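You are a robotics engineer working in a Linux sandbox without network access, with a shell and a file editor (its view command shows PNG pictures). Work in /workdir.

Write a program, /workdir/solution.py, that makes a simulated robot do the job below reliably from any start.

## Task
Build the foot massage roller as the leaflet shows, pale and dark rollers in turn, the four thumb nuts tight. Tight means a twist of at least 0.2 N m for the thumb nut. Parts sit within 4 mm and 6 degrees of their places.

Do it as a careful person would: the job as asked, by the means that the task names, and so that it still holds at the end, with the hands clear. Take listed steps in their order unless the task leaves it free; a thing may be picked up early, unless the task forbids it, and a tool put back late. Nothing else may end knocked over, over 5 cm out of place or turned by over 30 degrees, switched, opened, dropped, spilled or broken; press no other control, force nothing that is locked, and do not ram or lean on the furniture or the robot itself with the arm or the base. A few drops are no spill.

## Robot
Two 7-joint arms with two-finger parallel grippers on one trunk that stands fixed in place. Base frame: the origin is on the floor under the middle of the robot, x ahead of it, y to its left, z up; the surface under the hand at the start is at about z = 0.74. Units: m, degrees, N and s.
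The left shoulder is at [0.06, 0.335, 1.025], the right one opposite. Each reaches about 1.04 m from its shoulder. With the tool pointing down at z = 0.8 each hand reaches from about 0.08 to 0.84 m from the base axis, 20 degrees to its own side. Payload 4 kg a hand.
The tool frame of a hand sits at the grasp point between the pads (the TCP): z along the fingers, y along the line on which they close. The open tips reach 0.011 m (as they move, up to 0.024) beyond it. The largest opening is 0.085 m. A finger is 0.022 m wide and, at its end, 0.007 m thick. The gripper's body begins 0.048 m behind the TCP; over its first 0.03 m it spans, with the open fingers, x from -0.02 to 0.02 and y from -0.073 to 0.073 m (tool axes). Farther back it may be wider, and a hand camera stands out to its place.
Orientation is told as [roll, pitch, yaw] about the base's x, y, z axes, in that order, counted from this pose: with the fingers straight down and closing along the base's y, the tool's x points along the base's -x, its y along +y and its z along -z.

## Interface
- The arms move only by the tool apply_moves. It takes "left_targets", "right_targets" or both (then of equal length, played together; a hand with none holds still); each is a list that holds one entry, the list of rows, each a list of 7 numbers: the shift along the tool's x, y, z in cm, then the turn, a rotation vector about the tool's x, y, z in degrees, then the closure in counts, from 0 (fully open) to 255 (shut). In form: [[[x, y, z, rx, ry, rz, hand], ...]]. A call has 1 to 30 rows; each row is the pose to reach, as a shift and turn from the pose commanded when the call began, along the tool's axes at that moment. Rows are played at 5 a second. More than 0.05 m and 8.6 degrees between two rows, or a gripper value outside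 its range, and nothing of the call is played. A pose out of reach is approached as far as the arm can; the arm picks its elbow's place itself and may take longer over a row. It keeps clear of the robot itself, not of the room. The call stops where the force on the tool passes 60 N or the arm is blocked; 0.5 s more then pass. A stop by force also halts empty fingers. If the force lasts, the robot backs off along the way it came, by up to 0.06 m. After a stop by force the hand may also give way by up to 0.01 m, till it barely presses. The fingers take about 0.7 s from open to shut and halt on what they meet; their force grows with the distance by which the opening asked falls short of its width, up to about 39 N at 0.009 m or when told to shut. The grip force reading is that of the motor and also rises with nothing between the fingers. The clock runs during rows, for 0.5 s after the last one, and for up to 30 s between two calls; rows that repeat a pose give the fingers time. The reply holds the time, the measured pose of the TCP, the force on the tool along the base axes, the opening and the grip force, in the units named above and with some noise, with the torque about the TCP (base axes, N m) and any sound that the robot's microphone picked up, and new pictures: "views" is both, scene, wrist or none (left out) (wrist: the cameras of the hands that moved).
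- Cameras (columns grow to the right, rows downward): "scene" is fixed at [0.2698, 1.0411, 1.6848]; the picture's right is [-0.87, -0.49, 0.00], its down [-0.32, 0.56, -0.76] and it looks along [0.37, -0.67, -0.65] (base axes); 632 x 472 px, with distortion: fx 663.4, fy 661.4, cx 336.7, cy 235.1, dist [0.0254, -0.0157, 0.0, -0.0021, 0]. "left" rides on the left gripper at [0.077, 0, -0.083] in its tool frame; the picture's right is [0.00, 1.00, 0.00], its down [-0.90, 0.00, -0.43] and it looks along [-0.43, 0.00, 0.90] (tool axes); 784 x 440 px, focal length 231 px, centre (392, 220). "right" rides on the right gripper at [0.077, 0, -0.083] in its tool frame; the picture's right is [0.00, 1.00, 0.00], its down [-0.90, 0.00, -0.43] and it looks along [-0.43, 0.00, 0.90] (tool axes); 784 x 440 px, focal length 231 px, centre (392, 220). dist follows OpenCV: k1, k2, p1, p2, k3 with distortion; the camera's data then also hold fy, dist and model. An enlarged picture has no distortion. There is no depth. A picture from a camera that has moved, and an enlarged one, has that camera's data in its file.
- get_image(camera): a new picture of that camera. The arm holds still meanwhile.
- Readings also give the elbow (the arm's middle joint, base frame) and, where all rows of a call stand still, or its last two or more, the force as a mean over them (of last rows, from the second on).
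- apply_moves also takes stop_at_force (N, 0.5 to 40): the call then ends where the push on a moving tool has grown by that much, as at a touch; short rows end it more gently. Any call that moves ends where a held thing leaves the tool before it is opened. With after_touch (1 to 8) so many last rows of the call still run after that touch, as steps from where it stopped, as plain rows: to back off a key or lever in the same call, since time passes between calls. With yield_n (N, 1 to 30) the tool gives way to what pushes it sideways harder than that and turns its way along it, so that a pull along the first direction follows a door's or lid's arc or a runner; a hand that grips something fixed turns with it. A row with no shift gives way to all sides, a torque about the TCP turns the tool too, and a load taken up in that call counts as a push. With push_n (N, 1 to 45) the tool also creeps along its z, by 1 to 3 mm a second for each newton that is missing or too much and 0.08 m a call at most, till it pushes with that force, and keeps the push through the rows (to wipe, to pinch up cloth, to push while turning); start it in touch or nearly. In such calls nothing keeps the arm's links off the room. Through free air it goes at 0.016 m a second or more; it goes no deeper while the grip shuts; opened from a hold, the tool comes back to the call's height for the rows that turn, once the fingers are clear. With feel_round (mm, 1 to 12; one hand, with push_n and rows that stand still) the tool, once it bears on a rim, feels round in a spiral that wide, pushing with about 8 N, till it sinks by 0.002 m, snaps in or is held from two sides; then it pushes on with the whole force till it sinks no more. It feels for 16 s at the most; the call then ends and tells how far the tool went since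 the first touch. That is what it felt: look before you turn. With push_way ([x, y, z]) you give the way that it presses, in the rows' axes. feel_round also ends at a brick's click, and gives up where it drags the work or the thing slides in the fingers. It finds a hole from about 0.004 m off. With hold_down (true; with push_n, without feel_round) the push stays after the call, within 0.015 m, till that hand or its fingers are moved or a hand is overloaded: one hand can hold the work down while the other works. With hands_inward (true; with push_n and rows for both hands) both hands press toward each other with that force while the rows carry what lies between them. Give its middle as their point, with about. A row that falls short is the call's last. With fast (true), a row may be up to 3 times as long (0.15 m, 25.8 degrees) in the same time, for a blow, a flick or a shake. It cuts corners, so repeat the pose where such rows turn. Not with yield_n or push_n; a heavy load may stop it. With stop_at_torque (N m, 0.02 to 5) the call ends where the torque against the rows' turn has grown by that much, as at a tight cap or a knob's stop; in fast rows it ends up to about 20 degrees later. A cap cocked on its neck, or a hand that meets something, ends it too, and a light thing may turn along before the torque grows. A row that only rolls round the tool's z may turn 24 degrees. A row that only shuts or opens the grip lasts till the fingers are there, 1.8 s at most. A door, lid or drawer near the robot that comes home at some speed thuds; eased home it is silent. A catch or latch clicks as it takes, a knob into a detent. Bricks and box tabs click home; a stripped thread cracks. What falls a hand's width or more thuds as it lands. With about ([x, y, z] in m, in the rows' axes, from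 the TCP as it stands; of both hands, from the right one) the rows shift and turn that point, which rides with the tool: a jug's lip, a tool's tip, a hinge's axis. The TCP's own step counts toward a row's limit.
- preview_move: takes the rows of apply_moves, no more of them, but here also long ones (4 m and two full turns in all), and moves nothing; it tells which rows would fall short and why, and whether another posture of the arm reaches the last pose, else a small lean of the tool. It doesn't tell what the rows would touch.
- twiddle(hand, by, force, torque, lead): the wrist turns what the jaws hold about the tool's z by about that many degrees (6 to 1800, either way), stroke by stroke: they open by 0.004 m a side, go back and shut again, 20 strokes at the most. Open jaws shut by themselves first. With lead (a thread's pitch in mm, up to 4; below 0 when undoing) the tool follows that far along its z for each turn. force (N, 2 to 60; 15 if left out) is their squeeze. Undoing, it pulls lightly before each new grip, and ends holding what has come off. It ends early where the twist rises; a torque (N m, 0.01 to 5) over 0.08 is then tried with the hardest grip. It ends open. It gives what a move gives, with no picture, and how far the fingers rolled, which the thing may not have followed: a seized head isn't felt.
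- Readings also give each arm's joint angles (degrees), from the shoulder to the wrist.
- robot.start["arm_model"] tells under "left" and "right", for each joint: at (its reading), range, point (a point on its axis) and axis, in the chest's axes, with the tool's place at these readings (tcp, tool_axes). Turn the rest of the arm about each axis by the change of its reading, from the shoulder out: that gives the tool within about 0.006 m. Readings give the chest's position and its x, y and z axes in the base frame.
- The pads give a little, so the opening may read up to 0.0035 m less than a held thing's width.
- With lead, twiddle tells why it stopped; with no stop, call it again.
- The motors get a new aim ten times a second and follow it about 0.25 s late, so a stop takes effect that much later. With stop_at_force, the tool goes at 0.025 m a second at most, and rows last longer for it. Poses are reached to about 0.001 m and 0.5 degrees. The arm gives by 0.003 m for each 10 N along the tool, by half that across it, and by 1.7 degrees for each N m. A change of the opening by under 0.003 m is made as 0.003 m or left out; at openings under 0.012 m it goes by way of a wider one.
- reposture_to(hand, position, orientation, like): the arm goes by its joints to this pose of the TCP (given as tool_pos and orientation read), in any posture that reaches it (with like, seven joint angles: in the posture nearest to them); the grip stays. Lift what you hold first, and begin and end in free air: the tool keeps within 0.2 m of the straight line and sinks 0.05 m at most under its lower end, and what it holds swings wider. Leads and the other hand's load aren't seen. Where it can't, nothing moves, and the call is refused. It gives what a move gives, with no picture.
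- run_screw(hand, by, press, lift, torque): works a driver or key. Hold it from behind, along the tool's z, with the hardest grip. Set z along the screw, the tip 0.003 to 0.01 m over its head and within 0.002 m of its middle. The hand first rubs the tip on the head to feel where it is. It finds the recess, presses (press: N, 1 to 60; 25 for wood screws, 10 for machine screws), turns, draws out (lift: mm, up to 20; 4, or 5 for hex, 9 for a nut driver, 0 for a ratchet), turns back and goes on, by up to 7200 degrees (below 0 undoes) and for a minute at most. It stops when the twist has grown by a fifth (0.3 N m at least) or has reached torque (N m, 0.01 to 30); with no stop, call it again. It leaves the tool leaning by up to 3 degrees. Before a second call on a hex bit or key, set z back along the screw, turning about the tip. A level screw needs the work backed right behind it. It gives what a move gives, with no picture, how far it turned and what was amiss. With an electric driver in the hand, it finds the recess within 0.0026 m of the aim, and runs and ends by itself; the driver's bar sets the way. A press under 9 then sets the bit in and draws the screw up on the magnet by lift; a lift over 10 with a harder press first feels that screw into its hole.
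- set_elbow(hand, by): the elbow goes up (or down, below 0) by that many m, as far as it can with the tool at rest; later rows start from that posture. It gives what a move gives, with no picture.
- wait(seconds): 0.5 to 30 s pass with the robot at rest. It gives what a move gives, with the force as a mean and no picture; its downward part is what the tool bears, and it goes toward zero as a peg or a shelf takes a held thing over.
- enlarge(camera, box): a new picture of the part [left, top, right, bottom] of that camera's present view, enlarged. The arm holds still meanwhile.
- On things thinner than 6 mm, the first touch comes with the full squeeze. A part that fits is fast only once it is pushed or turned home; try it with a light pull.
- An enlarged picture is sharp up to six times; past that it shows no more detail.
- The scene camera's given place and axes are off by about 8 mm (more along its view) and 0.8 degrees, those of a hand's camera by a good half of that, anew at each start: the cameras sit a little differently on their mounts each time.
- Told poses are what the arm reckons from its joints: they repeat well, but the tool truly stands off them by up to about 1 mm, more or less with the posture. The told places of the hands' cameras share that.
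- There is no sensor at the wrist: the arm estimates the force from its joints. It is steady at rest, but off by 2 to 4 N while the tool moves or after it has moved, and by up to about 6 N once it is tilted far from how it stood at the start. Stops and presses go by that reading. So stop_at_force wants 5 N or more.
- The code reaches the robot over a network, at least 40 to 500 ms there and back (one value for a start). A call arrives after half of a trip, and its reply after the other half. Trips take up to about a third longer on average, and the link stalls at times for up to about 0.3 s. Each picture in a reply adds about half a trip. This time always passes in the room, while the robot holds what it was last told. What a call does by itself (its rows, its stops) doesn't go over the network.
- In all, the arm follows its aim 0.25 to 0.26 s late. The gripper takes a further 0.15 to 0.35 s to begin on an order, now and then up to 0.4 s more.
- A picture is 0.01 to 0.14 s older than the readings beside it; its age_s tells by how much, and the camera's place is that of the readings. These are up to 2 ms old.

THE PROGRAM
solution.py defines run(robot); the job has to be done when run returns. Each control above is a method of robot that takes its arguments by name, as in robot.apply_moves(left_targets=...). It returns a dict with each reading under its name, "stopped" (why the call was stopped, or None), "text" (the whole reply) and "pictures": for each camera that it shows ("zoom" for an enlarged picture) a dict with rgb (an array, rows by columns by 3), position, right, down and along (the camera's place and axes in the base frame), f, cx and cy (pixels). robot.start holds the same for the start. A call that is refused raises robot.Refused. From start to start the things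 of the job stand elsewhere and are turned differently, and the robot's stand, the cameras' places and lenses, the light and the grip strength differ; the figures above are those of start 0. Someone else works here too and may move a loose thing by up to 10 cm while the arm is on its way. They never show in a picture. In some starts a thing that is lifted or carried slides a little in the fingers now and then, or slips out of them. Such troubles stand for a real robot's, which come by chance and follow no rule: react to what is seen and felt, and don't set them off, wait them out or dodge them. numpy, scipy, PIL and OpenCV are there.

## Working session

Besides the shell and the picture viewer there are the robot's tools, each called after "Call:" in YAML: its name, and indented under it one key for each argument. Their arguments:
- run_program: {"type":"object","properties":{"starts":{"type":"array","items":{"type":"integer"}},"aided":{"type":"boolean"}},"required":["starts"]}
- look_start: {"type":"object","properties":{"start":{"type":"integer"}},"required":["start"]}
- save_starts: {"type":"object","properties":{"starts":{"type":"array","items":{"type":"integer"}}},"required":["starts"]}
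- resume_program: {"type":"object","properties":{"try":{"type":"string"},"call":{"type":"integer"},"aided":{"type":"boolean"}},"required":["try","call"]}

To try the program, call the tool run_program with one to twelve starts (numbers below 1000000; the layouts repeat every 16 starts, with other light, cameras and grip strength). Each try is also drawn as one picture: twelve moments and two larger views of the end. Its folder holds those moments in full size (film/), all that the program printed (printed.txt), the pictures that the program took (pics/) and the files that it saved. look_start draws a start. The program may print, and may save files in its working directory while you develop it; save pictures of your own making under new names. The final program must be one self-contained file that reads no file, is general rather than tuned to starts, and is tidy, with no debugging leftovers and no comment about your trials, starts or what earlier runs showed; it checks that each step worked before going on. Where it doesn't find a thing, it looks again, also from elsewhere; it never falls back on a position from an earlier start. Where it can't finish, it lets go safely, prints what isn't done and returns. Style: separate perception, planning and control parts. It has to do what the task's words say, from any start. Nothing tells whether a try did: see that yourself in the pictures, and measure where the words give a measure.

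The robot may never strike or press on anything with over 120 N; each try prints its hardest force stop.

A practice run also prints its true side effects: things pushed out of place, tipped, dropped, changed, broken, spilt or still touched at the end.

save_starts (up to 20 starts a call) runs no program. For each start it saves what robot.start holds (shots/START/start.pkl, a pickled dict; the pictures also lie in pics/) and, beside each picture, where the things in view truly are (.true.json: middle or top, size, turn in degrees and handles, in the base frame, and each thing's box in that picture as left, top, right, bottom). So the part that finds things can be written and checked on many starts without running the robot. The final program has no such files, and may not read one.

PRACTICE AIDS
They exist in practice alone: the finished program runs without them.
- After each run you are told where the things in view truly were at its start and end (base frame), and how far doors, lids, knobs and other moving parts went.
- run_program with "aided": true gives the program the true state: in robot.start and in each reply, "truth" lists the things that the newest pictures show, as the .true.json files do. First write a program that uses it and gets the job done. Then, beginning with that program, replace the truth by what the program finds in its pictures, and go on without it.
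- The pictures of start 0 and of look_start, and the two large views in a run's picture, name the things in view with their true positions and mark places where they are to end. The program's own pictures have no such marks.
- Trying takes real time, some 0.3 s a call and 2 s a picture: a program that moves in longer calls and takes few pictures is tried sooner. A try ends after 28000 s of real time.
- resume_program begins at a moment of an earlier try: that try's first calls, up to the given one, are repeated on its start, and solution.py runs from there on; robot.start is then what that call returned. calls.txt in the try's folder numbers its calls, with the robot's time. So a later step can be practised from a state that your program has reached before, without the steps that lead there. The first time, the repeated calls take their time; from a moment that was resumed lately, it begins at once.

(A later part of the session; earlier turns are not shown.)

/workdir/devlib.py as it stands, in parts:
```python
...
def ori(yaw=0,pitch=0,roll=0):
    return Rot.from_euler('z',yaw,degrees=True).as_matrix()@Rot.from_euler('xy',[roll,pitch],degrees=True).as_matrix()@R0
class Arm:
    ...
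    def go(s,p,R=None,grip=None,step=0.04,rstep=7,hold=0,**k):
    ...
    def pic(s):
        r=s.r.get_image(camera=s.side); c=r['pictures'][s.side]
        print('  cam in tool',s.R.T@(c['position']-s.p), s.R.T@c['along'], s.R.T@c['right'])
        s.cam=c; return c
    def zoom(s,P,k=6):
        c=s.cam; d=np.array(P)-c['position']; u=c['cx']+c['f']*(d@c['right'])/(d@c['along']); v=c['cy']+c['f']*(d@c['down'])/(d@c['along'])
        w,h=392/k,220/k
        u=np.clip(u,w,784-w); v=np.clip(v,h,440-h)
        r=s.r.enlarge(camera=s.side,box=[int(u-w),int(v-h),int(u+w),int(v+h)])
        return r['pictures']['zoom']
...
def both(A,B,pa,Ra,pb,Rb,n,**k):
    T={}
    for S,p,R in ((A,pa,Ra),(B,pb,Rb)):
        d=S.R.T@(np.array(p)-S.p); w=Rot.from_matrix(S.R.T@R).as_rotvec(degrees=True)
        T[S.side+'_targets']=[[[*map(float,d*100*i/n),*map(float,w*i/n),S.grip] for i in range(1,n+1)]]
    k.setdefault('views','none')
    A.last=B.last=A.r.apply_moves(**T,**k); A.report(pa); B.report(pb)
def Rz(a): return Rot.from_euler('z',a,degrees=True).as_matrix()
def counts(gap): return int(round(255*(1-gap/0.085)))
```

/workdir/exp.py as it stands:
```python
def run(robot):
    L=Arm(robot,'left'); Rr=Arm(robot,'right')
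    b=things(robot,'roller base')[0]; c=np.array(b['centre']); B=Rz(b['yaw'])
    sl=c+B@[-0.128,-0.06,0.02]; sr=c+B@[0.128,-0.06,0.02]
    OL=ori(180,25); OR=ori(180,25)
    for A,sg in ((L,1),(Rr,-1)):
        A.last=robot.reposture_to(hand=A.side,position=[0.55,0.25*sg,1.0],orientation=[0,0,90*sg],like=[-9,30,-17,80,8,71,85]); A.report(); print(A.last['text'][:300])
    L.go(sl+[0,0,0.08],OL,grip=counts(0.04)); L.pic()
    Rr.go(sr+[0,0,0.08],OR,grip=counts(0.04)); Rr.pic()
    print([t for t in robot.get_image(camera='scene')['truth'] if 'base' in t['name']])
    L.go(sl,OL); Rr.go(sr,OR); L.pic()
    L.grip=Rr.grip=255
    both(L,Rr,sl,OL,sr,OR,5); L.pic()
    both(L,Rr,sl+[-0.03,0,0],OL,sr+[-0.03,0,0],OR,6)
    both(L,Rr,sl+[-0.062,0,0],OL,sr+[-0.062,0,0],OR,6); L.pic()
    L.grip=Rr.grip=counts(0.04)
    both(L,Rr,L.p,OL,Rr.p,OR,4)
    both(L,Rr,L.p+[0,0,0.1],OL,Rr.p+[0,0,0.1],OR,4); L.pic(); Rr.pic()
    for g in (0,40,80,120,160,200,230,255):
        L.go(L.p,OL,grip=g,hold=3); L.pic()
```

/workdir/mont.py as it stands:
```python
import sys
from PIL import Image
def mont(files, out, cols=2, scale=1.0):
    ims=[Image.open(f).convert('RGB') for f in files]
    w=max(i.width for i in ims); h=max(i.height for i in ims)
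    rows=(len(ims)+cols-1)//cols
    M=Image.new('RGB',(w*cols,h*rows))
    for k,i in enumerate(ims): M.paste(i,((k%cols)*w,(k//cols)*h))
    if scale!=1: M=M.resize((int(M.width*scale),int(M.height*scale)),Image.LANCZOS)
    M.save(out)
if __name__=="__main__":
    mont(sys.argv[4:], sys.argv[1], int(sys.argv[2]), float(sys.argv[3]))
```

Call:
run_program:
  starts: [8]
  aided: true

```text
start 8: the program ran to its end; ended at 54 s after 35 calls; force stops 0; side effects: none; picture: runs/006_start8/film.png
truly, at the start (base frame, m): roller base middle [0.783, 0.034, 0.775], turned -90.0 degrees; notched bar middle [0.685, 0.224, 0.755], turned -4.0 degrees; top rail middle [0.713, 0.368, 0.746], turned 1.0 degrees; notched bar middle [0.708, 0.312, 0.755], turned -2.0 degrees; top rail middle [0.671, 0.461, 0.746], turned -16.0 degrees; ribbed roller middle [0.758, -0.177, 0.762], turned -83.0 degrees; studded roller middle [0.776, -0.326, 0.762], turned -83.0 degrees; ribbed roller middle [0.764, -0.227, 0.762], turned -83.0 degrees; studded roller middle [0.781, -0.376, 0.762], turned -83.0 degrees; ribbed roller middle [0.77, -0.276, 0.762], turned -83.0 degrees; thumb nut middle [0.599, 0.162, 0.747], turned 171.0 degrees; thumb nut middle [0.599, 0.07, 0.747], turned 147.0 degrees; thumb nut middle [0.625, -0.092, 0.747], turned 172.0 degrees; thumb nut middle [0.584, -0.037, 0.747], turned -161.0 degrees
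truly, at the end (base frame, m): roller base middle [0.72, 0.034, 0.775], turned -90.0 degrees; notched bar middle [0.685, 0.224, 0.755], turned -4.0 degrees; top rail middle [0.713, 0.368, 0.746], turned 1.0 degrees; notched bar middle [0.708, 0.312, 0.755], turned -2.0 degrees; top rail middle [0.671, 0.461, 0.746], turned -16.0 degrees; ribbed roller middle [0.758, -0.177, 0.762], turned -83.0 degrees; studded roller middle [0.776, -0.326, 0.762], turned -83.0 degrees; ribbed roller middle [0.764, -0.227, 0.762], turned -83.0 degrees; studded roller middle [0.781, -0.376, 0.762], turned -83.0 degrees; ribbed roller middle [0.77, -0.276, 0.762], turned -83.0 degrees; thumb nut middle [0.599, 0.162, 0.747], turned 171.0 degrees; thumb nut middle [0.599, 0.07, 0.747], turned 147.0 degrees; thumb nut middle [0.625, -0.092, 0.747], turned 172.0 degrees; thumb nut middle [0.584, -0.037, 0.747], turned -161.0 degrees; roller rest middle [0.77, -0.276, 0.746], turned -83.0 degrees; leaflet middle [0.98, -0.064, 0.873], turned -90.0 degrees
.8] err [-0.4  0.6  0.7] F [-0.3, -0.2, -1.0] T [0.07, -0.22, -0.1] gap 0.04 0.0 q [37.7, 39.7, 18.9, 85.2, -2.4, 34.0, -23.6] None
  cam in tool [ 0.0772 -0.0009 -0.083 ] [-0.4289  0.0003  0.9034] [-0.0017  1.     -0.0011]
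  cam in tool [ 0.0773 -0.0002 -0.0828] [-0.4294  0.0006  0.9031] [-0.0009  1.     -0.0011]
left t 39.8 p [0.6607 0.1632 0.8946] [0.2, 24.8, -179.9] err [ 0.5  0.1 -0.1] F [1.0, 0.4, -1.3] T [0.0, 0.06, 0.1] gap 0.0852 0.0 q [30.0, 36.6, 17.1, 91.3, -5.5, 29.7, -14.1] None
  cam in tool [ 0.0768 -0.0013 -0.0828] [-0.4308  0.0005  0.9024] [-0.0008  1.     -0.001 ]
left t 41.6 p [0.6606 0.1632 0.8946] [-0.2, 25.1, 179.9] err [-0.1  0.   0. ] F [0.6, 0.0, -1.2] T [0.09, 0.01, 0.16] gap 0.0725 0.1 q [30.6, 36.6, 17.6, 91.6, -5.2, 29.3, -14.5] None
  cam in tool [ 0.0768 -0.001  -0.0827] [-0.4306  0.0004  0.9026] [-0.0001  1.     -0.0004]
left t 43.5 p [0.6606 0.1632 0.8946] [-0.2, 25.1, 179.9] err [0. 0. 0.] F [0.6, -0.1, -1.2] T [0.1, 0.0, 0.17] gap 0.0583 0.0 q [30.6, 36.6, 17.6, 91.6, -5.2, 29.3, -14.5] None
  cam in tool [ 0.0769 -0.001  -0.0827] [-0.4306  0.0004  0.9026] [-0.0001  1.     -0.0004]
left t 45.4 p [0.6607 0.1632 0.8947] [0.2, 24.8, -179.9] err [0.1 0.  0.1] F [0.7, -0.9, -1.5] T [0.13, 0.05, 0.15] gap 0.0451 0.0 q [30.0, 36.6, 17.1, 91.3, -5.5, 29.7, -14.1] None
  cam in tool [ 0.077  -0.0013 -0.0826] [-0.4309  0.0004  0.9024] [-0.0005  1.     -0.0007]
left t 47.4 p [0.6607 0.1632 0.8947] [0.2, 24.8, -179.9] err [0. 0. 0.] F [0.9, -1.0, -1.4] T [0.13, 0.07, 0.15] gap 0.0312 0.0 q [30.0, 36.6, 17.1, 91.3, -5.5, 29.7, -14.1] None
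  cam in tool [ 0.077  -0.0013 -0.0826] [-0.4309  0.0004  0.9024] [-0.0005  1.     -0.0007]
left t 49.2 p [0.6605 0.1633 0.8948] [-0.2, 25.1, 179.9] err [-0.2  0.1  0.1] F [0.8, -1.1, -0.9] T [0.15, 0.05, 0.23] gap 0.0184 0.0 q [30.6, 36.6, 17.6, 91.5, -5.2, 29.3, -14.5] None
  cam in tool [ 0.0771 -0.0012 -0.0828] [-0.4305  0.0002  0.9026] [-0.0001  1.     -0.0002]
left t 51.2 p [0.6605 0.1633 0.8948] [-0.2, 25.1, 179.9] err [0. 0. 0.] F [0.8, -1.2, -0.8] T [0.17, 0.05, 0.24] gap 0.0089 0.0 q [30.6, 36.6, 17.6, 91.5, -5.2, 29.3, -14.5] None
  cam in tool [ 0.0771 -0.0012 -0.0828] [-0.4305  0.0002  0.9026] [-0.0001  1.     -0.0002]
left t 53.1 p [0.6605 0.1634 0.8949] [0.2, 24.8, -179.9] err [0.  0.1 0.1] F [1.6, -0.5, -0.4] T [0.02, 0.19, 0.21] gap 0.0 30.6 q [29.9, 36.6, 17.1, 91.3, -5.5, 29.7, -14.0] None
  cam in tool [ 0.0772 -0.0011 -0.0825] [-0.4308  0.0004  0.9024] [-0.0008  1.     -0.0007]
```

```bash
cd /workdir; D=runs/$(ls runs | tail -1); grep -v "cam in" $D/printed.txt | grep -E "^(left|right) t" | cut -c1-230 | head -14;  grep -o "gap [0-9.]* [0-9.]*" $D/printed.txt | tail -8; ls $D/pics/*.png | xargs -n1 basename | tr '\n' ' '
```

```text
left t 4.4 p [0.5503 0.2497 1.0001] [0.0, -0.2, 89.9] err None F [-0.8, -1.0, 0.1] T [-0.07, -0.24, 0.11] gap 0.0852 0.1 q [0.9, 28.5, -13.6, 78.2, 6.9, 74.1, 75.3] None
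right t 15.7 p [ 0.5498 -0.2497  1.0002] [0.2, 0.0, -90.0] err None F [-1.1, -2.1, 0.4] T [0.33, -0.25, -0.01] gap 0.0852 0.0 q [-0.5, 28.5, -15.8, 78.5, 7.9, 73.9, 74.4] None
left t 19.3 p [0.723  0.162  0.8756] [0.4, 24.8, -179.9] err [0.  0.  0.6] F [0.9, 0.4, -1.0] T [-0.18, 0.1, 0.1] gap 0.0404 0.0 q [25.3, 44.6, 14.8, 78.9, -6.7, 33.6, -12.0] None
right t 23.2 p [ 0.7231 -0.094   0.8746] [0.1, 25.0, 179.9] err [ 0.1  0.  -0.4] F [-1.5, 0.3, 1.8] T [0.03, -0.15, -0.05] gap 0.0404 0.1 q [32.3, 47.7, 16.5, 72.8, -3.7, 37.6, -21.2] None
left t 25.3 p [0.723  0.1626 0.7946] [-0.1, 25.0, -179.8] err [ 0.   0.6 -0.4] F [0.3, 0.1, -0.5] T [-0.09, 0.04, 0.11] gap 0.0404 0.1 q [25.2, 51.5, 14.0, 82.1, -7.4, 23.5, -12.8] None
right t 26.6 p [ 0.722  -0.094   0.7949] [0.2, 25.0, -179.9] err [-1.   0.  -0.1] F [0.6, -0.7, 0.6] T [0.35, -0.06, -0.05] gap 0.0404 0.1 q [32.0, 54.0, 15.6, 76.2, -4.3, 27.9, -21.8] None
left t 29.3 p [0.7231 0.1617 0.7951] [0.0, 25.0, -179.8] err [ 0.1 -0.3  0.1] F [0.1, -1.4, -0.2] T [-0.1, -0.03, 0.07] gap 0.006 36.8 q [25.3, 51.5, 14.0, 82.0, -7.4, 23.6, -12.8] None
right t 29.3 p [ 0.7229 -0.0936  0.7948] [-0.3, 24.7, 179.9] err [-0.1  0.4 -0.2] F [-0.7, -0.7, 1.3] T [0.51, 0.08, 0.02] gap 0.006 37.3 q [31.5, 54.0, 15.0, 75.8, -4.6, 28.3, -21.4] None
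left t 31.6 p [0.6937 0.161  0.7948] [0.1, 25.2, 179.7] err [ 0.7 -1.  -0.2] F [3.4, -1.8, -1.8] T [-0.02, 0.12, -0.05] gap 0.006 37.1 q [26.6, 48.7, 13.9, 89.0, -7.3, 19.3, -12.9] None
right t 31.6 p [ 0.6939 -0.094   0.7949] [-0.2, 25.5, 180.0] err [ 0.9  0.  -0.1] F [3.3, 2.4, 2.0] T [0.49, 0.5, -0.03] gap 0.006 37.1 q [34.1, 51.2, 16.1, 83.4, -4.3, 23.3, -22.8] None
left t 33.5 p [0.6604 0.1615 0.7949] [-0.1, 25.1, -180.0] err [-0.6 -0.5 -0.1] F [3.5, -3.3, -0.2] T [-0.05, 0.21, 0.22] gap 0.006 37.1 q [29.0, 46.0, 15.0, 95.8, -7.3, 15.6, -14.2] None
right t 33.5 p [ 0.6609 -0.0936  0.795 ] [-0.2, 24.7, 179.9] err [-0.1  0.4  0. ] F [2.6, 2.6, 0.9] T [0.54, 0.17, 0.01] gap 0.006 37.1 q [36.3, 48.6, 16.7, 89.5, -4.2, 20.8, -23.9] None
left t 35.5 p [0.6602 0.1632 0.7948] [-0.1, 25.1, -180.0] err [-0.2  1.7 -0.1] F [1.1, -0.1, -1.2] T [-0.05, 0.11, 0.19] gap 0.04 0.0 q [28.8, 45.9, 14.8, 95.9, -7.3, 15.6, -14.0] None
right t 35.5 p [ 0.6607 -0.0949  0.795 ] [0.3, 24.9, -179.8] err [-0.2 -1.3  0. ] F [-0.2, 1.0, 2.9] T [0.09, 0.2, -0.09] gap 0.04 0.0 q [36.8, 48.7, 17.3, 89.6, -4.0, 20.8, -24.2] None
gap 0.0852 0.0
gap 0.0725 0.1
gap 0.0583 0.0
gap 0.0451 0.0
gap 0.0312 0.0
gap 0.0184 0.0
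gap 0.0089 0.0
gap 0.0 30.6
000_left.png 000_right.png 000_scene.png 005_left.png 008_right.png 009_scene.png 012_left.png 015_left.png 018_left.png 022_left.png 023_right.png 025_left.png 028_left.png 030_left.png 032_left.png 035_left.png 037_left.png 039_left.png 042_left.png 
```

```bash
cd /workdir; P=runs/006_start8/pics; python3 mont.py tmp/a.png 2 1 $P/005_left.png $P/015_left.png $P/025_left.png $P/035_left.png $P/042_left.png $P/023_right.png
```

```text
(no output)
```

View /workdir/tmp/a.png

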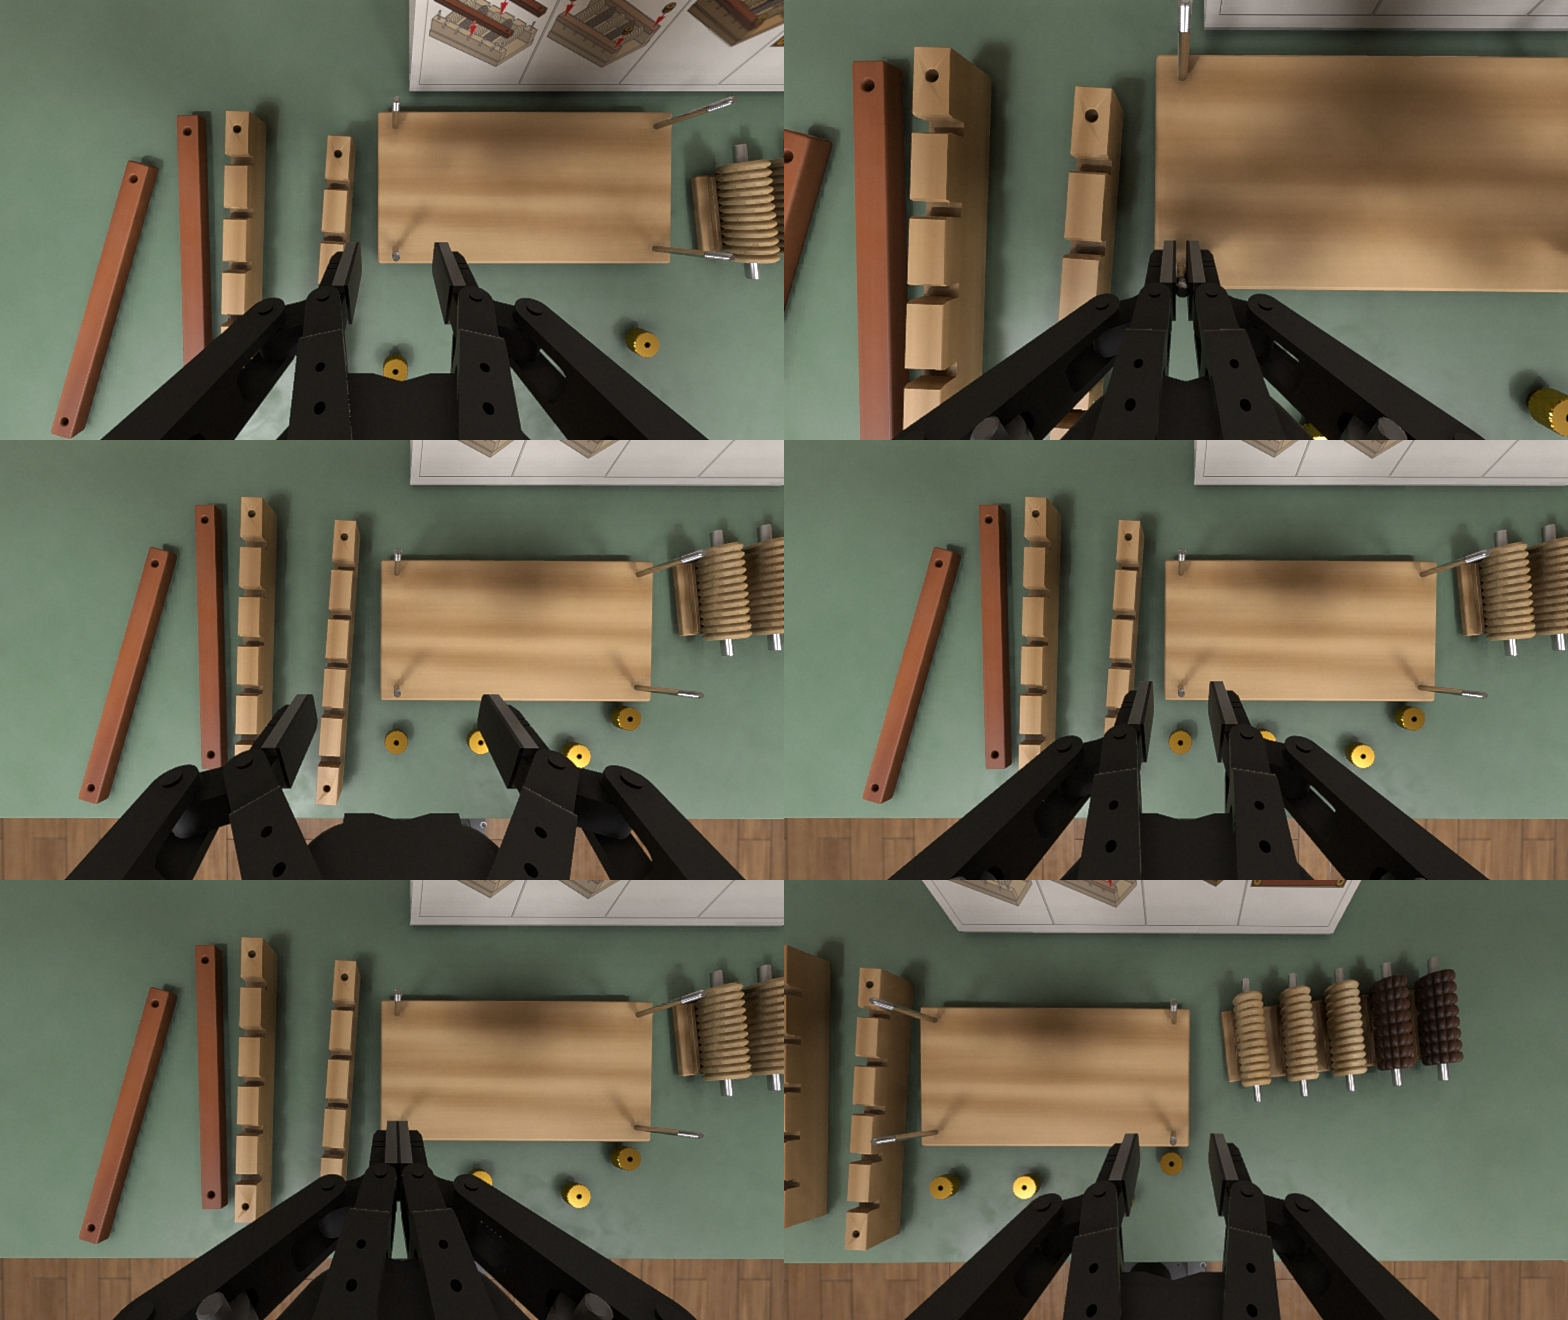

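```bash
cd /workdir; cat > exp.py <<'EOF'
def run(robot):
    L=Arm(robot,'left'); Rr=Arm(robot,'right'); Arm.report=lambda s,*a: None
    def say(A,m):
        x=A.last; h=A.side
        print(f"[{x['clock']}] {m}: p {A.p} {x[h+'_orientation']} F {x[h+'_wrist_force']} T {x[h+'_torque']} gap {x[h+'_finger_gap']} {x[h+'_gripper_force']} stop {x['stopped']}", [l for l in x['text'].split('\n') if not l.startswith(('left_','right_','chest','clock'))])
    def see(A,name,near):
        T=[t for t in robot.get_image(camera=A.side)['truth'] if name in t['name']]
        if not T: T=[t for t in robot.get_image(camera='scene')['truth'] if name in t['name']]
        return min(T,key=lambda t:np.linalg.norm(np.array(t['centre'])-near))
    def held(A,name,m):
        t=see(A,name,A.p); d=(np.array(t['centre'])-A.p)*1000
        print('   held',m,name,'in tool',(A.R.T@d).round(1),'yaw',t['yaw'],'tilt',t['tilt'],t['foot_top_z'],'gap',A.last[A.side+'_finger_gap']); return np.array(t['centre'])-A.p
    def home(A):
        sg=1 if A is L else -1
        A.go([A.p[0],A.p[1],max(A.p[2],0.9)]); A.go([0.52,0.36*sg,0.98],ori(120*sg,10))
    def exact(A,p,R,**k):
        A.go(p,R,**k)
        for i in range(2):
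            if np.linalg.norm(A.p-p)>0.0005: A.go(A.p+(p-A.p)*0.7,R)
    def pick(A,name,c,pose,gap,high=0.07):
        for i in range(3):
            t=see(A,name,c); c=np.array(t['centre']); p,R=pose(t)
            if i and np.linalg.norm(A.p-p-[0,0,high])<0.005: break
            if i: print('MOVED',name,c)
            A.go([A.p[0],A.p[1],max(A.p[2],p[2]+high)]); A.go(p+[0,0,high],R,grip=counts(gap))
        A.go(p+[0,0,0.025],R); 
        t=see(A,name,c); 
        if np.linalg.norm(np.array(t['centre'])-c)>0.003: print('MOVED LATE',name); return pick(A,name,c,pose,gap,high)
        exact(A,p,R); A.go(A.p,R,grip=255,hold=3); say(A,'gripped '+name); held(A,name,'grip'); return R
    for A,sg in ((L,1),(Rr,-1)):
        A.last=robot.reposture_to(hand=A.side,position=[0.52,0.3*sg,1.0],orientation=[0,0,90*sg],like=[-9,30,-17,80,8,71,85])
    tr={}
    for cam in ('scene','left','right'):
        for t in robot.get_image(camera=cam)['truth']: tr[tuple(t['centre'])]=t
    tr=list(tr.values()); of=lambda n:[np.array(t['centre']) for t in tr if n in t['name']]
    nuts=sorted(of('nut'),key=lambda c:-c[1]); park=[np.array([0.54,y,0.747]) for y in (0.16,0.09,0.02,-0.05)]
    order=sorted(range(4),key=lambda i:nuts[i][0])
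    for i in order:
        A=L if i<2 else Rr; sg=1 if A is L else -1
        A.go([nuts[i][0],nuts[i][1],0.88],ori(90*sg))
        R=pick(A,'nut',nuts[i],lambda t:(np.array([*t['centre'][:2],0.767]),ori(90*sg)),0.04)
        A.go(A.p+[0,0,0.003],R); A.go([*park[i][:2],0.77],R,step=0.02); held(A,'nut','carried'); A.go([*park[i][:2],0.7672],R); A.go(A.p,R,grip=counts(0.04),hold=2); home(A)
    b=see(L,'base',of('base')[0]); O=ori(180,25)
    for rep in range(2):
        c=np.array(b['centre']); B=Rz(b['yaw']); sl=c+B@[-0.128,-0.06,0.025]; sr=c+B@[0.128,-0.06,0.025]
        L.go(sl+[0,0,0.06],O,grip=counts(0.04)); Rr.go(sr+[0,0,0.06],O,grip=counts(0.04)); b=see(L,'base',c)
    L.go(sl,O); Rr.go(sr,O); L.grip=Rr.grip=255; both(L,Rr,sl,O,sr,O,5)
    g=np.array([0.655,0.04,0.8]); O2=ori(180-90-b['yaw'],25)
    both(L,Rr,g+[-0.06,0.128,0],O,g+[-0.06,-0.128,0],O,16); say(L,'dragged'); say(Rr,'dragged')
    L.grip=Rr.grip=counts(0.04); both(L,Rr,L.p,O,Rr.p,O,4); home(L); home(Rr)
    def base():
        b=see(L,'base',g); print('   base',b['centre'],b['yaw']); return np.array(b['centre'])*[1,1,0],b['yaw']
    def beam(name,c0,side,grip_z,off,seat):
        L.go([c0[0]-0.03,c0[1],0.9],ori(180,25))
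        def pose(t):
            y=(t['yaw']+90)%180-90; return np.array([*t['centre'][:2],grip_z])+Rz(y)@[off,0,0],ori(180+y,25)
        R=pick(L,name,c0,pose,0.036)
        L.go(L.p+[0,0,0.08],R); held(L,name,'lifted'); c,yaw=base(); R=ori(180+yaw,25); tgt=c+Rz(yaw)@[0,0.06*side,0]
        z=grip_z+0.073
        exact(L,tgt+Rz(yaw)@[off,0,0]+[0,0,z+0.005],R); d=held(L,name,'above'); along=d@Rz(yaw)[:,0]
        p=tgt-Rz(yaw)[:,0]*along+[0,0,z]; exact(L,p,R); L.pic(); say(L,'pre')
        L.go(p-[0,0,0.015],R,step=0.003,stop_at_force=8); say(L,'entered')
        L.go(p*[1,1,0]+[0,0,grip_z+seat-0.004],R,step=0.005,stop_at_force=10); say(L,f'seated? want {grip_z+seat:.4f}')
        L.go(L.p,R,grip=counts(0.032),hold=2); L.go(L.p+[0,0,0.08],R); t=see(L,name,tgt+[0,0,0.78]); print('   placed',t)
    for c0,side in zip(sorted(of('bar'),key=lambda c:c[1]),(1,-1)): beam('bar',c0,side,0.7724,0.0,0.016)
    home(L)
    Rr.go([0.62,-0.27,0.95],ori(180,25))
    for t in robot.get_image(camera='right')['truth']:
        if not any(t['centre']==u['centre'] for u in tr): tr.append(t)
    for name,slots in (('ribbed',(-0.1,0,0.1)),('studded',(-0.05,0.05))):
        for c0,s in zip(sorted(of(name),key=lambda c:-c[1]),slots):
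            def pose(t):
                y=(t['yaw']+180)%180-90; return np.array(t['centre'])+[0,0,0.0194]+Rz(y)@[-0.005,0,0],ori(180+y,25)
            Rr.go([c0[0],c0[1],0.87],ori(180,25))
            R=pick(Rr,name,c0,pose,0.042); Rr.go(Rr.p+[0,0,0.075],R); held(Rr,name,'lifted')
            c,yaw=base(); R=ori(270+yaw,25); tgt=c+Rz(yaw)@[s,0,0]; ax=Rz(yaw)[:,1]
            Rr.go(tgt+[0,0,0.855],R); Rr.go(tgt-0.005*ax+[0,0,0.82],R); d=held(Rr,name,'above')
            p=tgt-ax*(d@ax)+[0,0,0.82]; exact(Rr,p,R)
            Rr.go(p*[1,1,0]+[0,0,0.795],R,step=0.004,stop_at_force=7); say(Rr,'seated? want 0.799')
            Rr.go(Rr.p,R,grip=counts(0.038),hold=2); Rr.go(Rr.p+[0,0,0.06],R); print('   placed',see(Rr,name,tgt+[0,0,0.78]))
    home(Rr)
    for c0,side in zip(sorted(of('rail'),key=lambda c:c[1]),(1,-1)): beam('rail',c0,side,0.7684,0.022,0.046)
    home(L)
    print('NUTS')
    for i,(sx,sy) in enumerate(((-1,1),(-1,-1),(1,1),(1,-1))):
        A=L if i<2 else Rr; sg=1 if A is L else -1
        A.go([park[i][0],park[i][1],0.88],ori(90*sg))
        R=pick(A,'nut',park[i],lambda t:(np.array([*t['centre'][:2],0.767]),ori(90*sg)),0.04)
        A.go(A.p+[0,0,0.08],R); c,yaw=base(); tgt=c+Rz(yaw)@[0.128*sx,0.06*sy,0]
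        exact(A,tgt+[0,0,0.841],R); d=held(A,'nut','above'); A.pic(); A.zoom(A.p+d,4)
        A.go(tgt+[0,0,0.828],R,step=0.002,stop_at_force=6); say(A,'on tip (0.837 = level with tip)')
        for k in range(6):
            A.last=robot.twiddle(hand=A.side,by=1080,force=15,torque=0.35,lead=1.0); say(A,'twiddled'); t=see(A,'nut',A.p); print('   ',t)
            if t['centre'][2]<0.8055: break
        A.grip=counts(0.045); A.go(A.p,A.R,hold=2); A.go(A.p+[0,0,0.05]); home(A)
EOF
cat devlib.py exp.py > solution.py
```

```text
(no output)
```

Call:
run_program:
  starts: [8]
  aided: true

```text
start 8: the program crashed; ended at 812 s after 465 calls; force stops 1, the hardest at 60 N; side effects: fr nut0 on the floor; picture: runs/007_start8/film.png
truly, at the start (base frame, m): roller base middle [0.783, 0.034, 0.775], turned -90.0 degrees; notched bar middle [0.685, 0.224, 0.755], turned -4.0 degrees; top rail middle [0.713, 0.368, 0.746], turned 1.0 degrees; notched bar middle [0.708, 0.312, 0.755], turned -2.0 degrees; top rail middle [0.671, 0.461, 0.746], turned -16.0 degrees; ribbed roller middle [0.758, -0.177, 0.762], turned -83.0 degrees; studded roller middle [0.776, -0.326, 0.762], turned -83.0 degrees; ribbed roller middle [0.764, -0.227, 0.762], turned -83.0 degrees; studded roller middle [0.781, -0.376, 0.762], turned -83.0 degrees; ribbed roller middle [0.77, -0.276, 0.762], turned -83.0 degrees; thumb nut middle [0.599, 0.162, 0.747], turned 171.0 degrees; thumb nut middle [0.599, 0.07, 0.747], turned 147.0 degrees; thumb nut middle [0.625, -0.092, 0.747], turned 172.0 degrees; thumb nut middle [0.584, -0.037, 0.747], turned -161.0 degrees
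truly, at the end (base frame, m): roller base middle [0.716, 0.04, 0.775], turned -116.0 degrees; notched bar middle [0.77, 0.015, 0.773], turned -116.0 degrees; top rail middle [0.77, 0.015, 0.794], turned -116.0 degrees; notched bar middle [0.663, 0.067, 0.773], turned -116.0 degrees; top rail middle [0.676, 0.058, 0.803], turned -124.0 degrees; ribbed roller middle [0.762, 0.13, 0.782], turned -116.0 degrees; studded roller middle [0.738, 0.086, 0.782], turned -116.0 degrees; ribbed roller middle [0.716, 0.041, 0.782], turned -116.0 degrees; studded roller middle [0.695, -0.004, 0.782], turned -116.0 degrees; ribbed roller middle [0.673, -0.049, 0.782], turned -116.0 degrees; thumb nut middle [0.718, 0.182, 0.807], turned 147.0 degrees; thumb nut middle [0.541, -0.049, 0.747], turned 171.0 degrees; thumb nut middle [0.71, -0.107, 0.813], turned -54.0 degrees; roller rest middle [0.77, -0.276, 0.746], turned -83.0 degrees; leaflet middle [0.98, -0.064, 0.873], turned -90.0 degrees
F [0.3, 0.1, 0.7] T [0.22, 0.09, -0.06] gap 0.0 30.5 stop the jaws are shut, and hold nothing ['stops so far: 1, the hardest at 60 N', 'fingers rolled: 0.0', 'strokes: 0', 'stopped: the jaws are shut, and hold nothing']
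    {'name': 'thumb nut', 'centre': [0.71, -0.107, 0.812], 'size': [0.026, 0.026, 0.014], 'yaw': -57.0, 'tilt': 60, 'foot_top_z': [0.793, 0.832]}
[785.2] twiddled: p [ 0.713  -0.1005  0.8505] [-0.7, -0.6, 39.7] F [0.3, -0.2, 0.6] T [0.27, 0.11, -0.06] gap 0.0 30.6 stop the jaws are shut, and hold nothing ['stops so far: 1, the hardest at 60 N', 'fingers rolled: 0.0', 'strokes: 0', 'stopped: the jaws are shut, and hold nothing']
    {'name': 'thumb nut', 'centre': [0.71, -0.107, 0.812], 'size': [0.026, 0.026, 0.014], 'yaw': -57.0, 'tilt': 60, 'foot_top_z': [0.793, 0.832]}
MOVED nut [ 0.541 -0.049  0.747]
MOVED nut [ 0.541 -0.049  0.747]
[806.4] gripped nut: p [ 0.6328 -0.2017  0.9297] [3.9, 2.8, -23.4] F [1.8, -0.8, 1.8] T [0.32, 0.22, -0.04] gap 0.0 30.6 stop None ['right hand out of reach, approached as far as the arm can: row 1 (row 1: joint 6, 7 at its end (1 is at the shoulder); short by 0.0 m and 7.0 degrees)', "right joints allow a turn about the tool's z of: [0.0, -350.0]", 'stops so far: 1, the hardest at 60 N']
   held grip nut in tool [-38.9 109.5 122.7] yaw -54.0 tilt 59 [0.793, 0.832] gap 0.0
   base [0.716, 0.04, 0.775] -116.0
   held above nut in tool [-37.9 109.8 122.7] yaw -54.0 tilt 59 [0.793, 0.832] gap 0.0
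  cam in tool [ 0.0768  0.0006 -0.0833] [-0.4302 -0.0003  0.9027] [-0.0012  1.     -0.0002]
Traceback (most recent call last):
  File "solution.py", line 141, in run
    A.go(tgt+[0,0,0.828],R,step=0.002,stop_at_force=6); say(A,'on tip (0.837 = level with tip)')
    ~~~~^^^^^^^^^^^^^^^^^^^^^^^^^^^^^^^^^^^^^^^^^^^^^^
  File "solution.py", line 26, in go
    s.rows(rows,**k)
    ~~~~~~^^^^^^^^^^
  File "solution.py", line 18, in rows
    s.last=s.r.apply_moves(**{s.side+'_targets':[rows]},**k); return s.last
           ~~~~~~~~~~~~~~~^^^^^^^^^^^^^^^^^^^^^^^^^^^^^^^^^^
Refused: the rows must be a list of 1 to 30 entries
```

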